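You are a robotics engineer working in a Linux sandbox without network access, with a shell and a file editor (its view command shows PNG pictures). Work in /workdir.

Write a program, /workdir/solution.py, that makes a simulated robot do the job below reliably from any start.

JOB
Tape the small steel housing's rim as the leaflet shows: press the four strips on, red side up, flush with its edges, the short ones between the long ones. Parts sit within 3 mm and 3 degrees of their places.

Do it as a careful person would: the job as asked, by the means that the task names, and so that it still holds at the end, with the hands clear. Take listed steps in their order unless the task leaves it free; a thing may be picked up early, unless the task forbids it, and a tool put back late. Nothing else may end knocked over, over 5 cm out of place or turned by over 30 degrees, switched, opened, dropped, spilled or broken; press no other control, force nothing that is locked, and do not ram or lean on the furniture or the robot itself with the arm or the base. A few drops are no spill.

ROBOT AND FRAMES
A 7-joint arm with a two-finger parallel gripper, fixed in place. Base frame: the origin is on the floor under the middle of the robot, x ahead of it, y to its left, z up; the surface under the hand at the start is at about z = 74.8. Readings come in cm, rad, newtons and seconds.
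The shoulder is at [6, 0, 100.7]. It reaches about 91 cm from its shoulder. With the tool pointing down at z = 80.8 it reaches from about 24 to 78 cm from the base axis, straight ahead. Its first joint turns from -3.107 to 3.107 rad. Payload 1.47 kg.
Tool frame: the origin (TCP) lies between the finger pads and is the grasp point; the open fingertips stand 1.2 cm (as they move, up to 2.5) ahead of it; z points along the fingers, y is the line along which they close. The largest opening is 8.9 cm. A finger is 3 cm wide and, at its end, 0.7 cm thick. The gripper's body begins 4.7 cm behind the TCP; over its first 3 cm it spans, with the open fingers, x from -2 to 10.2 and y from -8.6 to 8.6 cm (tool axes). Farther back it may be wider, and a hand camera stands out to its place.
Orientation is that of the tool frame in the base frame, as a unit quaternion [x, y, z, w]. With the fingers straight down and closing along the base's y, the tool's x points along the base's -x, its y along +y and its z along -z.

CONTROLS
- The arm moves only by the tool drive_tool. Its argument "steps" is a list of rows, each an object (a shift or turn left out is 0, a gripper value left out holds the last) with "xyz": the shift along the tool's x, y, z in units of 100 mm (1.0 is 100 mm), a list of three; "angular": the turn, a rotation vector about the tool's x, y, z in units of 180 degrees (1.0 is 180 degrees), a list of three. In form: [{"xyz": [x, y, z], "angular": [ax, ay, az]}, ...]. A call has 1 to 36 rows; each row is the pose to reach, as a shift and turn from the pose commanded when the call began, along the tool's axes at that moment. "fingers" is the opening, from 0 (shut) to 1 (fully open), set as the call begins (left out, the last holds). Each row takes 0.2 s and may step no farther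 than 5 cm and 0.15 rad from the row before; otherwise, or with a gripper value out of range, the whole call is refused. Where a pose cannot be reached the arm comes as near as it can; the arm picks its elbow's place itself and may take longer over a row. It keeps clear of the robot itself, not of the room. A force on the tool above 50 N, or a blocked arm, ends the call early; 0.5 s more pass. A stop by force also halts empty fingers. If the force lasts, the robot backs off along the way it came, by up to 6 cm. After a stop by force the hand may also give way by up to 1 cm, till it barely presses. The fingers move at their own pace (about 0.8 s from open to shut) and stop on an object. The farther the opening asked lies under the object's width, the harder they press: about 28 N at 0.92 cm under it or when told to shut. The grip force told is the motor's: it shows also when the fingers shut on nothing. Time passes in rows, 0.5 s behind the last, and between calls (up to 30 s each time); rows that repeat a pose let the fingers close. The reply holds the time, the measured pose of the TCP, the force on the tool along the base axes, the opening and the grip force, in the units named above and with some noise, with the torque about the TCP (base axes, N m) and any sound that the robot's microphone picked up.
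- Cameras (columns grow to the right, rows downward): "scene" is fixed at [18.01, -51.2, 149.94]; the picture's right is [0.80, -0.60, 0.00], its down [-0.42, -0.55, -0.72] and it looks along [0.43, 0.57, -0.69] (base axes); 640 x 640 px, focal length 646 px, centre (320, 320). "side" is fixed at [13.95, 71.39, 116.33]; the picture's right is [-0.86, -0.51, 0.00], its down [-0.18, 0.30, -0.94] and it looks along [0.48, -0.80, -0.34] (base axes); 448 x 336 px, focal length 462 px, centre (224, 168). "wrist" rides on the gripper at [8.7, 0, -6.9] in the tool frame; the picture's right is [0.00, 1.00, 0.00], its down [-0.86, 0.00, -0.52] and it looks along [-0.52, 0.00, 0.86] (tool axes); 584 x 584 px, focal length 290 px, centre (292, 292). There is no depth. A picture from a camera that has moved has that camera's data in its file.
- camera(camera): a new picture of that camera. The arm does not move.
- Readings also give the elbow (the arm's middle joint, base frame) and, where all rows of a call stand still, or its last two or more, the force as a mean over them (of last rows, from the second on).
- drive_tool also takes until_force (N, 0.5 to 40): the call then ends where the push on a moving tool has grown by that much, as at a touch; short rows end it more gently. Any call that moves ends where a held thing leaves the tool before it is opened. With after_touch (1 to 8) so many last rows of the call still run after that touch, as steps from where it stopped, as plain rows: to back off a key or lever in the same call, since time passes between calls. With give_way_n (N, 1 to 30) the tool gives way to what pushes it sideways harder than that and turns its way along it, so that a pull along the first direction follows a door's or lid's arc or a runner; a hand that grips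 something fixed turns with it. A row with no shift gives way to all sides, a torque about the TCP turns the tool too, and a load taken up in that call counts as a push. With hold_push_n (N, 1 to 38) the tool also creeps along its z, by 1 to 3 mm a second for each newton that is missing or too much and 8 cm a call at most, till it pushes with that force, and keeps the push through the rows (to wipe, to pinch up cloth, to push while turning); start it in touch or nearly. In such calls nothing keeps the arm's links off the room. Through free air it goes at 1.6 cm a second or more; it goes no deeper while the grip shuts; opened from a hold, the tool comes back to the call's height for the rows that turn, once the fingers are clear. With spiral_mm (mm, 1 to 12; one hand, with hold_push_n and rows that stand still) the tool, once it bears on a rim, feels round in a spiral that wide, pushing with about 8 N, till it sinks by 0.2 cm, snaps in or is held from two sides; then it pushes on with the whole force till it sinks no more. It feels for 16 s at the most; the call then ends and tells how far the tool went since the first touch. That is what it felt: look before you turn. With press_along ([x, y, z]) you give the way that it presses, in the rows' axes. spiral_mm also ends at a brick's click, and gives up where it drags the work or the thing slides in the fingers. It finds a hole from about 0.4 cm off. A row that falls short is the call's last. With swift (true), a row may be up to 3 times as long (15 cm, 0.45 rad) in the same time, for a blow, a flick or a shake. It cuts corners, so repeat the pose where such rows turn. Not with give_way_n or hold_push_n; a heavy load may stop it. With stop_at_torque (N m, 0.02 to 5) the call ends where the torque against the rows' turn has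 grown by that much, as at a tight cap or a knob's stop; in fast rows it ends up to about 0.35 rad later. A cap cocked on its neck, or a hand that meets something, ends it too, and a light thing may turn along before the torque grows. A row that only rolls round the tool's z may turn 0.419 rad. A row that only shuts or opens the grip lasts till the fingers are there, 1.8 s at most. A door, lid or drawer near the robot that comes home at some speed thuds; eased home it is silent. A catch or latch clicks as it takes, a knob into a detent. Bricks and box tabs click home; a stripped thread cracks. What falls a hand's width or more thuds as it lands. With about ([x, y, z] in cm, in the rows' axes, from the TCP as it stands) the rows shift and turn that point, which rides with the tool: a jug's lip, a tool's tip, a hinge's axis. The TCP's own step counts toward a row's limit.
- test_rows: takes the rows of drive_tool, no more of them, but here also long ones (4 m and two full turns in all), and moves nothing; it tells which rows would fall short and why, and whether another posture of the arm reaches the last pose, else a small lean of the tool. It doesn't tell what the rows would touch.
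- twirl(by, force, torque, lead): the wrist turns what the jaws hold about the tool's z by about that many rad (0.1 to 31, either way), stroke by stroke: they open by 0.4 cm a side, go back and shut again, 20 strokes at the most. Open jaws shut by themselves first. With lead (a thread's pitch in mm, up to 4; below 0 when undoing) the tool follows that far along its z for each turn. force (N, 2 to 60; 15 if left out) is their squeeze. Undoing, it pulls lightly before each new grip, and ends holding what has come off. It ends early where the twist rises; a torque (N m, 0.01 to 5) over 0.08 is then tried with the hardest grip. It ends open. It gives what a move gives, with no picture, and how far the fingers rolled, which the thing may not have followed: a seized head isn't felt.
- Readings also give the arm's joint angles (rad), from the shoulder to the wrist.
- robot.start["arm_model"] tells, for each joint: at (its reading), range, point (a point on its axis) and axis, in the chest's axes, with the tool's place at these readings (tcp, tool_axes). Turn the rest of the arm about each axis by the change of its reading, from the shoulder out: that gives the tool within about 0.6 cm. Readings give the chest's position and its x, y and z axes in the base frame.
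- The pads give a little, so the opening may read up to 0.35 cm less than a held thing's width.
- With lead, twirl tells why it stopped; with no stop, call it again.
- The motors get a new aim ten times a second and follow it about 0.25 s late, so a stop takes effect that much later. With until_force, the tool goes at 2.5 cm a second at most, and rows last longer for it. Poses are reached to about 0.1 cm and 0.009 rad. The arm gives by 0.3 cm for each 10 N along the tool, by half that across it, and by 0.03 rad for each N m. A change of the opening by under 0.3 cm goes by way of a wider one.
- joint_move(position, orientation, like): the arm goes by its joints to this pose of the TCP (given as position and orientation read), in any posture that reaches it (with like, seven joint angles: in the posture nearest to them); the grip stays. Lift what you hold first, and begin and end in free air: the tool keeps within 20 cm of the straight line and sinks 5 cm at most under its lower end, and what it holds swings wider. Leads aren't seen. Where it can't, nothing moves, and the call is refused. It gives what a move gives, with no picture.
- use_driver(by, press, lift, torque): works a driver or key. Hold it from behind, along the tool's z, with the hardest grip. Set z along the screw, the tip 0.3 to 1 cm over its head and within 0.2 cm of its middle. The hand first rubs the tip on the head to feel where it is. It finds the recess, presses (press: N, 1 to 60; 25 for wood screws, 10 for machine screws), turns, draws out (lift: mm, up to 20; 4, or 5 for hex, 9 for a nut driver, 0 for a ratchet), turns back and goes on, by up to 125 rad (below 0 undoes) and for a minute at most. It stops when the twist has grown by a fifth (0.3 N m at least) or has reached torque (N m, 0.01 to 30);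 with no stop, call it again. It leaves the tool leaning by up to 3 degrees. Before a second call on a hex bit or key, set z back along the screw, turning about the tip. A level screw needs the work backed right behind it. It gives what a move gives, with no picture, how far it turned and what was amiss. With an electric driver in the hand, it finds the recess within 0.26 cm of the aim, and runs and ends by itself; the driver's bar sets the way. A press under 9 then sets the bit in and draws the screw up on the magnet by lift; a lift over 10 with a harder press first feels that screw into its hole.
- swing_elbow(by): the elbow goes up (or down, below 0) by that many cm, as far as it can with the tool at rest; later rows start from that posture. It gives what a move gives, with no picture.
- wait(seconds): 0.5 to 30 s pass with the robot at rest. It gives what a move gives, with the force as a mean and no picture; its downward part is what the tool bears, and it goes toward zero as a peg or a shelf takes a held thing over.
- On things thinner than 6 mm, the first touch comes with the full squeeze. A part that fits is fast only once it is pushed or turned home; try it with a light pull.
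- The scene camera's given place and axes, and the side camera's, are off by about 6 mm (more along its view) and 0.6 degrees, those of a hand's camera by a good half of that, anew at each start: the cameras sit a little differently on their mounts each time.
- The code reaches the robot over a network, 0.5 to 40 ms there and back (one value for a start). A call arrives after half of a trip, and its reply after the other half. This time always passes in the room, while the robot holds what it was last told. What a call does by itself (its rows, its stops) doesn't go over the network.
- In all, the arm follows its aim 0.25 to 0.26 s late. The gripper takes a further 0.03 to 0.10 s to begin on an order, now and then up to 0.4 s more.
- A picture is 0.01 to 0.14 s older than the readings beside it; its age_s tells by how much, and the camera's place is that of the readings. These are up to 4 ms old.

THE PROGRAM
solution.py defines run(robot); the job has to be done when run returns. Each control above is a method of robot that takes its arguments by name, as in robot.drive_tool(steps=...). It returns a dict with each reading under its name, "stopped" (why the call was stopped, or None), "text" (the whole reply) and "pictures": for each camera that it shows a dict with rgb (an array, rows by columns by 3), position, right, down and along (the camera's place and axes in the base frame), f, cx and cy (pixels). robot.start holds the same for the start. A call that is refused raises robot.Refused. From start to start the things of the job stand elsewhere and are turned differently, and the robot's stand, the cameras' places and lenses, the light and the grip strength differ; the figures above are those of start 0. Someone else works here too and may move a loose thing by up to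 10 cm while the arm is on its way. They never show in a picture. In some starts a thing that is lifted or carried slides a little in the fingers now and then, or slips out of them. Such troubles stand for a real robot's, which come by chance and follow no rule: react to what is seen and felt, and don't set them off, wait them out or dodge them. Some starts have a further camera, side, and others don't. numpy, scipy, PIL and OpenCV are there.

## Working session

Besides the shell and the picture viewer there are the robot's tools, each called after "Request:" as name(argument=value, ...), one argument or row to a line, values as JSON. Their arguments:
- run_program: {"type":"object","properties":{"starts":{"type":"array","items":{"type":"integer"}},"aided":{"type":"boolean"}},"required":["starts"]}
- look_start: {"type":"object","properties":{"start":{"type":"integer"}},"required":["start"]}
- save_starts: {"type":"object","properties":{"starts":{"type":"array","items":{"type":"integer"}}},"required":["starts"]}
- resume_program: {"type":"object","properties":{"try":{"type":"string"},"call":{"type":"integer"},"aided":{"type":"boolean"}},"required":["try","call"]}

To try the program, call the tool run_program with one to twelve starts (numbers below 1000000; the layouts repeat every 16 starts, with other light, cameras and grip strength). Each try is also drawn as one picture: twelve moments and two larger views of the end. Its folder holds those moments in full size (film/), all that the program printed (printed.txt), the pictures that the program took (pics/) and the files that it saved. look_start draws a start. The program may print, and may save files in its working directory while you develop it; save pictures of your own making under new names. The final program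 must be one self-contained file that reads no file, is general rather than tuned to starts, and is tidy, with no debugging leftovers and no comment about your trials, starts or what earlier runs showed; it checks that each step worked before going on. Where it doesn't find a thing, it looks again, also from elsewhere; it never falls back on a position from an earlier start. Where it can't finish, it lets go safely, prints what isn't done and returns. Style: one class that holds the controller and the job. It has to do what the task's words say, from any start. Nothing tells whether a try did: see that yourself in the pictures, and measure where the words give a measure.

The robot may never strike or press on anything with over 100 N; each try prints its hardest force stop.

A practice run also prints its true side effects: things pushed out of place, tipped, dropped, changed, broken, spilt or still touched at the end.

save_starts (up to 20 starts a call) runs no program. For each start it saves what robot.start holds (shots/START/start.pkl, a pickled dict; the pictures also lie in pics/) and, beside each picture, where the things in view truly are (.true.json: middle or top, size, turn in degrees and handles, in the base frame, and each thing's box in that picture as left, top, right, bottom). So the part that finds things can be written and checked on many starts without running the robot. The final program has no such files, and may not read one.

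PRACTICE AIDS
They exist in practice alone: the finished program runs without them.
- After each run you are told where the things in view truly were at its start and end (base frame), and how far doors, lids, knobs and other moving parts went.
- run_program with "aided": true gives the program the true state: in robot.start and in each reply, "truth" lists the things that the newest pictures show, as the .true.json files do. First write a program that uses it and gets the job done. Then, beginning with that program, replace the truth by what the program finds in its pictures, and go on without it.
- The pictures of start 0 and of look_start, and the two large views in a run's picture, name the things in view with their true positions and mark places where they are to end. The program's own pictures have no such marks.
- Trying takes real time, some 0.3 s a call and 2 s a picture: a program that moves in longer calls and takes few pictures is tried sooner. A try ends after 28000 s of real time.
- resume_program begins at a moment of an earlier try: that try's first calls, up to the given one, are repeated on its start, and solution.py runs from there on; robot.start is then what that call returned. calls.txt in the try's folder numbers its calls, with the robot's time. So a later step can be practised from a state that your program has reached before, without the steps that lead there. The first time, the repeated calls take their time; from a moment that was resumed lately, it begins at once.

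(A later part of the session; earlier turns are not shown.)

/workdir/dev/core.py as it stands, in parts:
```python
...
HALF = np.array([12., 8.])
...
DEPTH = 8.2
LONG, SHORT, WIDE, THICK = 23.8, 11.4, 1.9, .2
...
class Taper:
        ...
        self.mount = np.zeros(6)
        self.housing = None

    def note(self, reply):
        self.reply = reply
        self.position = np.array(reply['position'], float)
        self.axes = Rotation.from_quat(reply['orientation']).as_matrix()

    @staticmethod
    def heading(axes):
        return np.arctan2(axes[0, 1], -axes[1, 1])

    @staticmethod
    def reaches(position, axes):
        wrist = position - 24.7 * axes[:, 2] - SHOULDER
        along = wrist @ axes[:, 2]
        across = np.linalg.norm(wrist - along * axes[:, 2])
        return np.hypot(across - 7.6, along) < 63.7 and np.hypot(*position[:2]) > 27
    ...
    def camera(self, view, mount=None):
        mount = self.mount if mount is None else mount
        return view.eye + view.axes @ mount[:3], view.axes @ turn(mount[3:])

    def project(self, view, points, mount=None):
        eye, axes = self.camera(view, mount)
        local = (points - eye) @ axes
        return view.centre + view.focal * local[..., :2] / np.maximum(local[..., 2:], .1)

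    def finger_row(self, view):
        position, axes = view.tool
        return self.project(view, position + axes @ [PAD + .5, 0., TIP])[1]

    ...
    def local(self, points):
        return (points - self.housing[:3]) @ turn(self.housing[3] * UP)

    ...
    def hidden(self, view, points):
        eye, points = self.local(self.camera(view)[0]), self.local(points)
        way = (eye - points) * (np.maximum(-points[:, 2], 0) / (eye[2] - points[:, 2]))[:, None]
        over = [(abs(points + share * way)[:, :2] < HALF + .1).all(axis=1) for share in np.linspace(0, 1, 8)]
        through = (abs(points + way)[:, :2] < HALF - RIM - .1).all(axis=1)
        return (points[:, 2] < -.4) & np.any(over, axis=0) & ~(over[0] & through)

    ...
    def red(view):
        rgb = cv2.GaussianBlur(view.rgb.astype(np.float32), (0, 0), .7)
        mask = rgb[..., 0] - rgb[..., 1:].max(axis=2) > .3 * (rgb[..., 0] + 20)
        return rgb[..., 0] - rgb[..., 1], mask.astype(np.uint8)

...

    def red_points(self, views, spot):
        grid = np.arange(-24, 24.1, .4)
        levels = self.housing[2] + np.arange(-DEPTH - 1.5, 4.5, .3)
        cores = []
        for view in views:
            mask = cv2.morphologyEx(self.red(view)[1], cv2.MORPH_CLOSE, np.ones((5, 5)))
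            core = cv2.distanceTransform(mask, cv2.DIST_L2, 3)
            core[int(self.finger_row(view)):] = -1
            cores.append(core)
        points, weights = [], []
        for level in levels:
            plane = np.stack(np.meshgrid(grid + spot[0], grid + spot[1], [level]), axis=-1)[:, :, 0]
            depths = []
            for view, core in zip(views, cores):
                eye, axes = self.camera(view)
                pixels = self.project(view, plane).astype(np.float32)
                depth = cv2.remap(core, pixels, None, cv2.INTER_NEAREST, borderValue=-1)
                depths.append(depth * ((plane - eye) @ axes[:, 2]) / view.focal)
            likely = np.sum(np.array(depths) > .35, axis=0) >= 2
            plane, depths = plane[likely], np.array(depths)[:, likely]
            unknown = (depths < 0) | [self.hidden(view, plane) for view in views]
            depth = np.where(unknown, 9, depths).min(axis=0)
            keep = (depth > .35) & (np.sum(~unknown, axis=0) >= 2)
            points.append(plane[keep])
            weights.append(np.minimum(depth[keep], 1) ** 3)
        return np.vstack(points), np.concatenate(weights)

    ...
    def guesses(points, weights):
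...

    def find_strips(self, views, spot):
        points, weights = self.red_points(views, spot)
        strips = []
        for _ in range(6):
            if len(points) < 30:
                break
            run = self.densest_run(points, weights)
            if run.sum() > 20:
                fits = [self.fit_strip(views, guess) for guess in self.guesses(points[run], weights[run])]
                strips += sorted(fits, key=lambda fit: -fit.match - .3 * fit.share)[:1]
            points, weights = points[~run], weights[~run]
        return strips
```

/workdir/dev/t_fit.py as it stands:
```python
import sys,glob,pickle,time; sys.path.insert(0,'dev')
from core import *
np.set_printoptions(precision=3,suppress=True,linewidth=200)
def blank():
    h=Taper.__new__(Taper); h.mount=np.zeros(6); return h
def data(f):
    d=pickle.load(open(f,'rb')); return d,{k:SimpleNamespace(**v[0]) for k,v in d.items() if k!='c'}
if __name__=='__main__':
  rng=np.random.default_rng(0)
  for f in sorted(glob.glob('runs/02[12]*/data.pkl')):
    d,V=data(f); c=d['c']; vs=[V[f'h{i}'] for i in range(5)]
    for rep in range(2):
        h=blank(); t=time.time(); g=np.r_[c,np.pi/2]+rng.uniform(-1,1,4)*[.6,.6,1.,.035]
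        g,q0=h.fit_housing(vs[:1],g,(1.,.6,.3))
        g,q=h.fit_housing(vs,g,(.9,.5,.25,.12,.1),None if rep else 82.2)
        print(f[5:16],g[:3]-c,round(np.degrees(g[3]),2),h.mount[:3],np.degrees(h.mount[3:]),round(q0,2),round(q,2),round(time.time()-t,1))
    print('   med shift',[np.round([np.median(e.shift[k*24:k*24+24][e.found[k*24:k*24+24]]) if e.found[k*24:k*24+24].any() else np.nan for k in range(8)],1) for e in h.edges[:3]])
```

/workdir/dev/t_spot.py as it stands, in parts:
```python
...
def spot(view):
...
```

View /workdir/v.png

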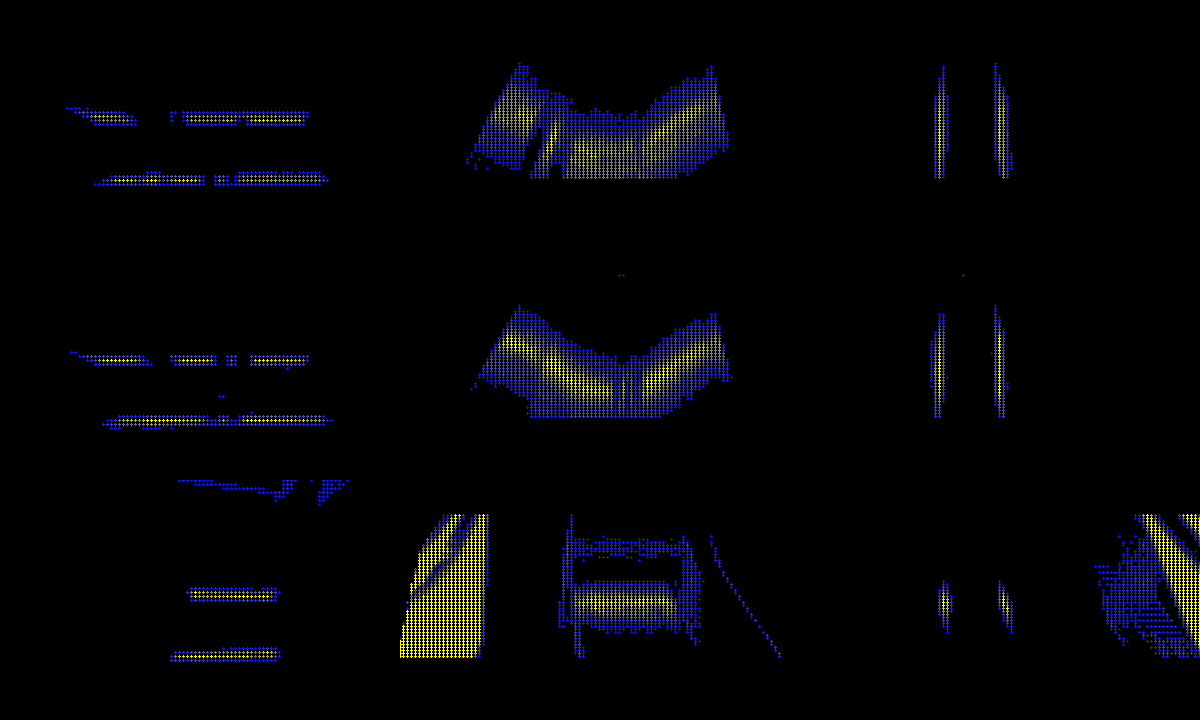

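```bash
cd /workdir; python3 - <<'E'
s=open('dev/core.py').read()
a=s.index("    def red_points"); b=s.index("    @staticmethod\n    def densest_run")
s=s[:a]+'''    def red_depth(self, views, points):
        depths = []
        for view in views:
            eye, axes = self.camera(view)
            pixels = self.project(view, points)[..., ::-1].T
            depth = map_coordinates(view.core, pixels, order=0, cval=-1.)
            depth *= abs((points - eye) @ axes[:, 2]) / view.focal
            depths.append(np.where((depth < 0) | self.hidden(view, points), np.nan, depth))
        return np.array(depths)

    def red_points(self, views, spot):
        levels = self.housing[2] + np.arange(-DEPTH - 1.5, 4.5, .3)
        grid = np.arange(-24, 24.1, .4)
        points = np.stack(np.meshgrid(grid + spot[0], grid + spot[1], levels), axis=-1).reshape(-1, 3)
        points = points[(self.local(points)[:, 1] < HALF[1] + 6) | (np.hypot(*points.T[:2]) < 74)]
        votes = 0
        for view in views:
            mask = cv2.morphologyEx(self.red(view)[1], cv2.MORPH_CLOSE, np.ones((5, 5)))
            view.core = cv2.distanceTransform(mask, cv2.DIST_L2, 3)
            view.core[int(self.finger_row(view)):] = -1
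            votes += map_coordinates(view.core, self.project(view, points)[:, ::-1].T, order=0) > 1
        points = points[votes >= 2]
        depths = self.red_depth(views, points)
        depth = np.nan_to_num(depths, nan=9).min(axis=0)
        keep = (depth > .35) & (np.isfinite(depths).sum(axis=0) >= 2)
        return points[keep], np.minimum(depth[keep], 1) ** 3

'''+s[b:]
a=s.index("    @staticmethod\n    def guesses"); b=s.index("    def find_strips")
s=s[:a]+'''    def guesses(self, views, points, weights):
        flat = np.r_[np.linalg.eigh(np.cov(points[:, :2].T, aweights=weights))[1][:, -1], 0]
        axis = np.linalg.eigh(np.cov(points.T, aweights=weights ** 2))[1][:, -1]
        bins = np.floor(points @ axis * np.sign(axis @ flat) / 1.5)
        slices = [bins == k for k in np.unique(bins)]
        slices = [part for part in slices if weights[part].sum() > .25 * weights.sum() / len(slices)]
        if len(slices) < 3:
            return []
        spine = np.array([np.average(points[part], axis=0, weights=weights[part] ** 2) for part in slices])
        spine[1:-1] = (spine[:-2] + 2 * spine[1:-1] + spine[2:]) / 4
        outs = spine[[0, -1]] - spine[[2, -3]]
        outs *= 20 / np.linalg.norm(outs, axis=1, keepdims=True)
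        spine = np.vstack([spine[0] + outs[0], spine, spine[-1] + outs[1]])
        arc = np.r_[0, np.cumsum(np.linalg.norm(np.diff(spine, axis=0), axis=1))]
        spine = np.column_stack([np.interp(np.arange(0, arc[-1], .1), arc, spine[:, k]) for k in range(3)])
        votes = np.nansum(np.sign(self.red_depth(views, spine) - .02), axis=0) / len(views)
        votes -= .02 * (spine[:, 2] < self.housing[2] - DEPTH - 1)
        windows = [(np.convolve(votes, np.ones(round(length * 10)), 'valid'), length) for length in (LONG, SHORT)]
        strips = []
        for sums, length in windows:
            if sums.max() > .6 * max(sums.max() for sums, _ in windows):
                nodes = spine[(sums.argmax() + np.linspace(0, length * 10 - 1, round(length / 3) + 1)).astype(int)]
                links = np.diff(nodes, axis=0)
                strips.append(SimpleNamespace(length=length, shape=np.r_[
                    nodes[len(links) // 2], np.arctan2(flat[1], flat[0]), 0, np.arctan2(links[:, 2], links @ flat)]))
        return strips

'''+s[b:]
s=s.replace("self.guesses(points[run], weights[run])","self.guesses(views, points[run], weights[run])")
open('dev/core.py','w').write(s)
E
python3 dev/t_strip.py 8 | cut -c1-130
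```

```text
021_start14 [ 0.124 -0.004 -0.   ] 89.97 0.9848675914249685
   l 2.0
       23.8 1.0 1.0 1 1 [ 1.698 29.743 77.332] 75.01 [ 89.5  -0.1 -30.3 -38.3 -25.9  -4.7  20.   36.2  32.8  24.5]
       23.8 1.0 1.0 1 1 [ 7.675 28.165 77.381] 75.03 [ 90.4  -0.2 -25.3 -33.2 -36.4 -20.4   4.9  25.7  39.   29.5]
   m 2.2
       23.8 1.0 1.0 1 1 [ 7.718 28.136 77.212] 74.92 [ 90.4   0.1 -26.4 -32.3 -34.5 -21.    4.5  24.7  37.9  28.6]
       23.8 1.0 1.0 1 1 [ 1.7   29.722 77.211] 74.96 [ 89.5  -0.3 -29.8 -36.4 -25.9  -3.9  19.3  34.8  32.6  24.2]
   s 6.6
       11.4 1.0 1.0 1 1 [  7.577 -23.256  78.141] 78.12 [91.5 -1.4  1.9 -1.   0.2  2. ]
       11.4 1.0 1.0 1 1 [  1.584 -22.826  78.115] 78.08 [88.4  0.8 -0.2 -0.5  1.3 -0.9]
       23.8 0.37 0.09 0 1 [ 25.602 -44.038  77.449] 77.19 [114.8  15.3  27.6  27.8  28.1  28.4  28.9  32.6  45.   55.1]
       23.8 0.3 0.04 1 0 [ 19.399 -25.182  71.268] 71.21 [-175.5   -2.3  -97.2  -93.3  -67.9  -73.3  -98.8 -117.4 -113.6 -114.7]
       23.8 0.4 0.26 1 0 [21.682 -9.859 75.855] 76.18 [-148.1   -2.5   42.1   52.    51.6   26.9   25.5   55.5   21.3    7.4]
       23.8 0.26 0.03 0 1 [ 26.885 -45.705  79.029] 78.28 [ 95.6  -6.1 -14.8 -15.1 -15.6 -16.2 -16.8  -1.   17.5  68.9]
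   t 5.6
       11.4 1.0 1.0 1 1 [  1.608 -22.851  78.198] 78.19 [88.4  2.5 -0.2  0.2  0.6 -0.1]
       11.4 0.99 1.0 1 1 [  7.607 -23.236  78.148] 78.12 [91.5  1.7  0.4 -0.6  0.3  1.7]
       11.4 0.36 0.32 0 1 [ 21.492 -25.656  73.828] 73.33 [-178.4   -0.2   24.1   40.8   66.6   88.3]
       11.4 0.72 0.42 1 0 [ 19.217 -21.001  82.7  ] 82.7 [90.9 19.8 -0.7 -0.6 -0.7 -0.3]
022_start0/ [-0.044  0.161  0.   ] 89.96 0.9558823529411765
   l 1.2
       23.8 1.0 1.0 1 1 [ 1.531 29.922 77.307] 75.0 [ 89.5   0.  -29.3 -37.7 -26.3  -4.   19.9  35.9  33.   25.2]
       23.8 1.0 1.0 1 1 [ 7.532 28.34  77.279] 74.96 [ 90.4   0.1 -24.8 -32.6 -35.4 -20.1   4.8  25.6  38.9  29.2]
   m 1.5
       23.8 1.0 0.93 1 0 [ 1.529 29.892 77.31 ] 74.96 [ 89.5   0.1 -29.  -38.8 -25.9  -5.4  20.7  36.6  31.4  25.3]
       23.8 1.0 1.0 1 1 [ 7.523 28.347 77.297] 74.98 [ 90.4   0.1 -26.  -31.9 -35.8 -20.    4.6  26.3  38.7  30. ]
   s 6.9
       11.4 1.0 1.0 1 1 [  7.478 -23.021  78.148] 78.13 [91.5 -1.   1.9 -0.6  0.4  1.3]
       11.4 1.0 1.0 1 1 [  1.477 -22.626  78.117] 78.1 [88.5  0.7  0.1 -0.2  0.7  0.3]
       23.8 0.44 0.31 0 1 [ 21.935 -20.223  79.251] 77.05 [ 78.4  16.4 -82.5 -92.1 -72.  -53.6  -7.7  -6.3  -7.3  -9.4]
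       11.4 0.29 0.05 0 1 [ 23.998 -38.433  79.937] 79.95 [124.4  12.9  68.5  49.4  51.1  56.3]
       11.4 0.57 0.58 1 0 [ 22.738 -23.985  78.321] 78.32 [ 66.8  15.4 -91.9 -91.9 -92.1 -82.6]
       11.4 0.57 0.61 0 0 [ 23.443 -11.586  79.241] 79.24 [ 90.3   8.4 -77.7 -76.8 -76.  -78.5]
   t 5.4
       11.4 1.0 1.0 1 1 [  1.427 -22.643  78.158] 78.15 [88.5  2.2 -0.5  0.   0.6 -0.2]
       11.4 1.0 1.0 1 1 [  7.432 -23.043  78.156] 78.14 [91.5  1.1  1.2 -0.9  0.1  1.6]
       23.8 0.33 0.06 1 1 [ 25.485 -23.205  74.438] 73.05 [-172.    -1.5   -5.7   -4.2   15.6   57.7   79.    71.    45.2   43.6]
       23.8 0.59 0.23 1 0 [ 21.155 -12.728  77.402] 77.51 [98.  24.4 10.9 10.7 11.7 10.9  9.5  8.7  8.1  7.7]
022_start21 [-0.012  0.162  0.   ] 89.78 0.9798994974874372
   l 2.2
       23.8 1.0 1.0 1 1 [ 1.581 29.894 77.291] 75.01 [ 89.3  -0.1 -30.  -37.6 -26.3  -4.1  19.3  35.5  32.9  24.2]
       23.8 0.99 1.0 1 1 [ 7.584 28.27  77.267] 74.96 [ 90.2   0.1 -26.  -32.8 -35.9 -19.9   4.2  25.4  38.6  28.6]
   m 2.3
       23.8 1.0 1.0 1 1 [ 1.581 29.927 77.357] 75.03 [ 89.3  -0.1 -31.3 -38.2 -26.   -4.8  20.3  35.9  32.7  24.4]
       23.8 1.0 1.0 1 1 [ 7.556 28.357 77.363] 75.01 [ 90.2  -0.  -27.4 -31.6 -36.8 -20.1   5.7  25.8  38.1  30.8]
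   s 5.9
       11.4 1.0 1.0 1 1 [  1.49  -22.615  78.033] 78.01 [88.4  1.4  0.2 -0.1  0.8  1. ]
       11.4 0.94 1.0 1 1 [  7.512 -23.076  78.035] 78.03 [91.5 -0.8  1.8  0.2  0.1  3. ]
       23.8 0.24 0.0 0 0 [ 22.506 -36.987  84.634] 84.42 [126.7 -11.3  62.5  58.5  60.8  73.7  81.1  77.2  99.7 107.4]
       11.4 0.55 0.47 0 1 [ 22.934 -20.703  82.613] 82.61 [97.9 17.7  0.1  0.3 -0.4  2.4]
       11.4 0.59 0.32 0 1 [21.613 -8.015 74.425] 74.41 [ 62.6  13.1 -56.8 -57.4 -55.7 -57. ]
   t 8.8
       11.4 1.0 1.0 1 1 [  1.447 -22.656  78.146] 78.1 [88.3  4.3 -0.9 -1.2  0.8  0.3]
       11.4 0.99 1.0 1 1 [  7.444 -23.066  78.089] 78.07 [91.3  2.2  1.2 -0.4  0.5  1.7]
       23.8 0.39 0.07 0 1 [ 34.295 -29.815  63.69 ] 63.33 [183.2   3.8  46.5  49.1  52.6  72.2  91.3 103.7  85.5  48.1]
       23.8 0.45 0.2 0 0 [ 23.199 -24.254  82.511] 82.93 [ 97.8   9.3  -0.8  -0.8  -0.7   0.2   0.    0.1 -27.8 -75.1]
       11.4 0.57 0.61 1 0 [ 19.498 -16.032  78.908] 78.91 [-210.8   11.   -71.7  -71.8  -71.9  -73.6]
       11.4 0.41 0.32 0 1 [ 18.382 -21.26   75.742] 76.0 [117.2  16.8 107.6  19.6  16.9  18.7]
022_start23 [ 0.011 -0.029 -0.   ] 90.28 0.9885786802030457
   l 2.1
       23.8 0.99 1.0 1 1 [ 1.583 29.796 77.303] 75.0 [ 89.9   0.  -29.9 -38.  -25.9  -4.2  19.8  35.5  32.9  25.3]
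       23.8 0.95 1.0 1 1 [ 7.594 28.252 77.29 ] 74.97 [ 90.8   0.  -24.5 -32.9 -35.4 -20.5   4.8  25.2  38.9  29.5]
   m 1.8
       23.8 1.0 0.96 1 1 [ 1.578 29.715 77.324] 75.0 [ 89.9  -0.  -29.6 -38.6 -26.1  -4.6  21.   35.9  30.8  22.8]
       23.8 0.97 1.0 1 1 [ 7.575 28.191 77.34 ] 75.01 [ 90.8  -0.1 -25.8 -32.2 -36.7 -19.7   4.6  26.   39.2  28.7]
   s 3.3
       11.4 1.0 1.0 1 1 [  7.554 -23.233  78.006] 78.0 [91.8 -1.7  0.2 -0.1 -0.8  3. ]
       11.4 0.97 1.0 1 1 [  1.522 -22.85   77.973] 77.95 [88.8  0.9 -1.5 -0.1  0.2  2. ]
       11.4 0.48 0.37 1 0 [ 23.099 -24.197  78.431] 77.24 [ 96.1  19.5 -86.9 -84.1 -12.   11.3]
       23.8 0.17 0.0 0 0 [ 26.741 -39.133  76.7  ] 76.51 [150.3   7.   52.2  52.1  51.7  51.3  50.7  61.7  69.5  66.8]
   t 3.9
       11.4 1.0 1.0 1 1 [  1.459 -22.868  78.066] 78.05 [88.7  2.7 -2.   0.   0.1  0.2]
       11.4 1.0 1.0 1 1 [  7.488 -23.259  78.086] 78.06 [91.7  0.9  0.6 -0.8 -0.3  2.7]
       23.8 0.61 0.39 1 1 [ 28.715 -25.391  71.039] 69.6 [-179.6   -1.2  -46.4  -30.9   20.7   61.    64.6   56.3   47.5   40.3]
       23.8 0.64 0.3 1 0 [ 23.438 -14.575  75.775] 75.77 [87.6 22.5  0.5 -0.2  0.1 -0.1 -2.7  1.   3.4  4.6]
022_start28 [-0.118 -0.023  0.   ] 89.82 0.9798488664987406
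   l 1.2
       23.8 1.0 1.0 1 1 [ 1.45  29.692 77.247] 74.97 [ 89.4   0.1 -30.2 -37.9 -26.   -4.2  18.8  35.2  32.9  24.4]
       23.8 0.98 1.0 1 1 [ 7.441 28.093 77.259] 74.96 [ 90.2   0.2 -26.1 -32.6 -36.4 -20.2   3.9  24.8  38.5  29.1]
   m 1.2
       23.8 0.97 1.0 1 1 [ 7.472 28.122 77.274] 74.97 [ 90.2  -0.  -27.9 -32.5 -36.2 -20.1   3.6  25.4  38.7  28.3]
       23.8 1.0 0.96 1 1 [ 1.483 29.72  77.301] 74.98 [ 89.4   0.  -30.  -39.1 -27.   -5.6  19.5  36.   29.9  21.7]
   s 6.7
       11.4 1.0 1.0 1 1 [  7.361 -23.229  78.073] 78.07 [91.4 -1.8  2.1 -0.2 -0.5  2.8]
       11.4 1.0 1.0 1 1 [  1.369 -22.799  78.035] 78.01 [88.4  0.6  0.3 -0.2  0.9  1.1]
       23.8 0.43 0.03 0 1 [ 22.438 -40.413  85.677] 84.91 [107.5   0.2  20.9  21.4  22.5  24.2  27.   49.3  56.9  63.4]
       23.8 0.23 0.0 0 0 [ 23.475 -39.464  83.783] 84.05 [134.8   0.2  52.3  43.6  57.7  56.5  57.   33.6  40.7  64.3]
       11.4 0.88 0.08 1 0 [24.081 -6.121 80.223] 80.23 [77.2 -0.9  6.6  6.5  6.3  6.1]
       11.4 0.75 0.74 1 1 [ 22.522 -16.219  80.515] 80.52 [ 84.6  13.4 -80.4 -83.6 -82.9 -84.3]
   t 7.2
       11.4 1.0 1.0 1 1 [  1.361 -22.856  78.191] 78.16 [88.3  3.3 -2.7 -0.   0.9  0.1]
       11.4 0.99 1.0 1 1 [  7.354 -23.264  78.115] 78.09 [91.3  1.5  0.8 -0.7  0.3  2.4]
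       23.8 0.5 0.39 1 0 [ 27.884 -29.131  69.717] 68.07 [177.9   0.8 -42.6 -22.7  22.   64.9  78.1  75.2  65.2  58.4]
       11.4 0.8 0.5 0 1 [ 23.412 -16.031  81.339] 81.33 [151.5  15.5 -64.3 -64.3 -63.4 -65.2]
       11.4 0.55 0.45 0 1 [ 21.143 -21.38   76.384] 76.35 [103.5  25.7  14.   13.1  15.   13.6]
022_start35 [ 0.031 -0.051  0.   ] 90.17 0.9623115577889447
   l 1.3
       23.8 1.0 1.0 1 1 [ 1.634 29.691 77.357] 75.06 [ 89.7  -0.1 -29.  -38.4 -26.3  -4.   19.6  35.7  32.7  25. ]
       23.8 0.99 1.0 1 1 [ 7.632 28.135 77.383] 75.05 [ 90.6  -0.1 -24.9 -33.2 -36.6 -19.9   4.9  25.3  39.   29.2]
   m 1.9
       23.8 1.0 1.0 1 1 [ 1.591 29.733 77.43 ] 75.07 [ 89.7  -0.1 -32.8 -37.2 -27.3  -4.8  20.7  36.7  32.2  24.9]
       23.8 0.96 1.0 1 1 [ 7.567 28.202 77.484] 75.1 [ 90.6  -0.1 -24.1 -32.5 -37.3 -20.8   6.6  24.7  38.7  31. ]
       23.8 0.68 0.53 0 0 [20.668 14.302 78.715] 78.42 [129.6   3.2  41.7  41.   41.5  41.   41.3  55.1  56.6  61.1]
   s 2.8
       11.4 1.0 1.0 1 1 [  1.502 -22.926  78.144] 78.13 [88.7  1.7 -2.4  0.6  0.   1.2]
       11.4 0.93 1.0 1 1 [  7.521 -23.272  78.096] 78.09 [91.7 -0.5  1.6 -0.2  0.1  1.6]
       23.8 0.21 0.0 0 0 [ 22.807 -37.587  83.794] 83.6 [144.3   3.3  49.4  50.   53.7  62.9  61.8  64.2  66.3  72.8]
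       23.8 0.36 0.09 0 1 [18.879 -8.556 76.09 ] 75.91 [ 55.3  -4.4 -49.1 -34.4 -53.9 -54.1 -41.1 -47.6 -46.2 -46.4]
   t 2.0
       11.4 1.0 1.0 1 1 [  1.61  -22.931  78.313] 78.29 [88.7  2.5  0.9 -1.1  0.8 -1.2]
       11.4 0.99 1.0 1 1 [  7.591 -23.306  78.316] 78.29 [91.6  1.4  2.9 -1.6  0.8 -0.2]
022_start42 [0.037 0.116 0.   ] 89.93 0.9818181818181818
   l 2.0
       23.8 1.0 1.0 1 1 [ 1.628 29.882 77.316] 75.02 [ 89.5  -0.  -29.7 -37.8 -26.3  -4.1  19.6  35.7  32.6  25.2]
       23.8 0.99 1.0 1 1 [ 7.625 28.299 77.306] 74.98 [ 90.4   0.  -25.5 -32.8 -36.3 -20.1   4.8  25.7  38.4  29.3]
   m 2.2
       23.8 1.0 0.94 1 0 [ 1.61  29.886 77.325] 74.97 [ 89.5   0.  -31.4 -37.4 -27.1  -4.7  20.8  35.7  32.5  25. ]
       23.8 1.0 1.0 1 1 [ 7.591 28.313 77.343] 74.96 [ 90.4  -0.1 -26.1 -31.8 -37.5 -21.2   5.7  25.7  38.9  29.6]
   s 6.1
       11.4 1.0 1.0 1 1 [  7.52  -23.112  78.171] 78.18 [91.4 -0.2  0.9  0.  -0.5  1.1]
       11.4 1.0 1.0 1 1 [  1.529 -22.7    78.144] 78.14 [88.6  1.7 -0.5  0.2  0.6 -0.4]
       23.8 0.44 0.1 0 1 [ 26.766 -44.476  78.039] 77.44 [121.3  17.7  14.1  13.5  12.5  10.9   8.8  32.7  45.   53.5]
       23.8 0.81 0.37 0 1 [ 19.23  -15.086  86.677] 86.58 [-216.6   12.2  -71.9  -71.7  -71.3  -70.7  -69.9  -62.9  -62.8  -63.2]
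       23.8 0.39 0.31 1 0 [ 18.202 -10.154  70.875] 70.74 [-141.4   -2.    30.3   42.2   40.9   52.5   51.4   43.8   48.6   66.2]
   t 2.7
       11.4 1.0 1.0 1 1 [  1.549 -22.716  78.178] 78.17 [88.4  1.9 -0.9  0.2  0.6 -0.7]
       11.4 1.0 1.0 1 1 [  7.544 -23.113  78.148] 78.13 [91.4  1.2  1.  -0.5  0.2  0.9]
022_start9/ [ 0.023  0.065 -0.   ] 89.78 0.9873737373737373
   l 2.2
       23.8 1.0 1.0 1 1 [ 1.572 29.798 77.258] 74.96 [ 89.3   0.  -29.8 -37.9 -26.3  -4.4  19.5  35.2  32.5  24.9]
       23.8 1.0 1.0 1 1 [ 7.574 28.188 77.237] 74.93 [ 90.2   0.2 -26.  -32.6 -35.5 -20.2   4.2  25.8  38.1  28.4]
   m 2.0
       23.8 1.0 0.96 1 0 [ 1.597 29.822 77.292] 75.0 [ 89.3  -0.1 -30.  -37.2 -26.2  -4.4  19.9  35.4  32.4  24.5]
       23.8 1.0 1.0 1 1 [ 7.592 28.222 77.281] 74.98 [ 90.2   0.1 -27.4 -32.1 -36.  -19.9   4.5  25.3  38.1  28.7]
   s 5.7
       11.4 1.0 1.0 1 1 [  1.531 -22.772  78.072] 78.04 [88.4 -3.5 -4.1  1.2  0.2  3.5]
       11.4 1.0 1.0 1 1 [  7.516 -23.183  78.139] 78.14 [91.4 -3.8  0.3  0.8 -0.5  3.6]
       11.4 0.98 1.0 1 1 [  7.535 -23.201  78.082] 78.09 [91.1 -5.  -0.5 -0.6 -0.9 -0.9]
       11.4 0.57 0.29 0 0 [18.992 -9.636 83.722] 83.73 [73.6 27.1 -5.8 -5.7 -5.4 -8.2]
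       11.4 0.48 0.58 0 0 [ 14.6   -11.478  76.996] 77.01 [ 60.4  36.7 -31.5 -16.5 -20.6 -20.6]
   t 2.3
       11.4 1.0 1.0 1 1 [  1.499 -22.72   78.114] 78.1 [88.3  3.5 -0.6 -0.2  0.4 -0. ]
       11.4 0.98 1.0 1 1 [  7.509 -23.139  78.089] 78.08 [91.3  2.3 -0.  -0.2  0.   1.3]
       23.8 0.31 0.09 0 0 [ 16.685 -10.882  71.59 ] 71.21 [ 50.1   3.3 -48.2 -63.8 -62.4 -61.4 -53.8 -48.9 -42.7 -32.3]
```

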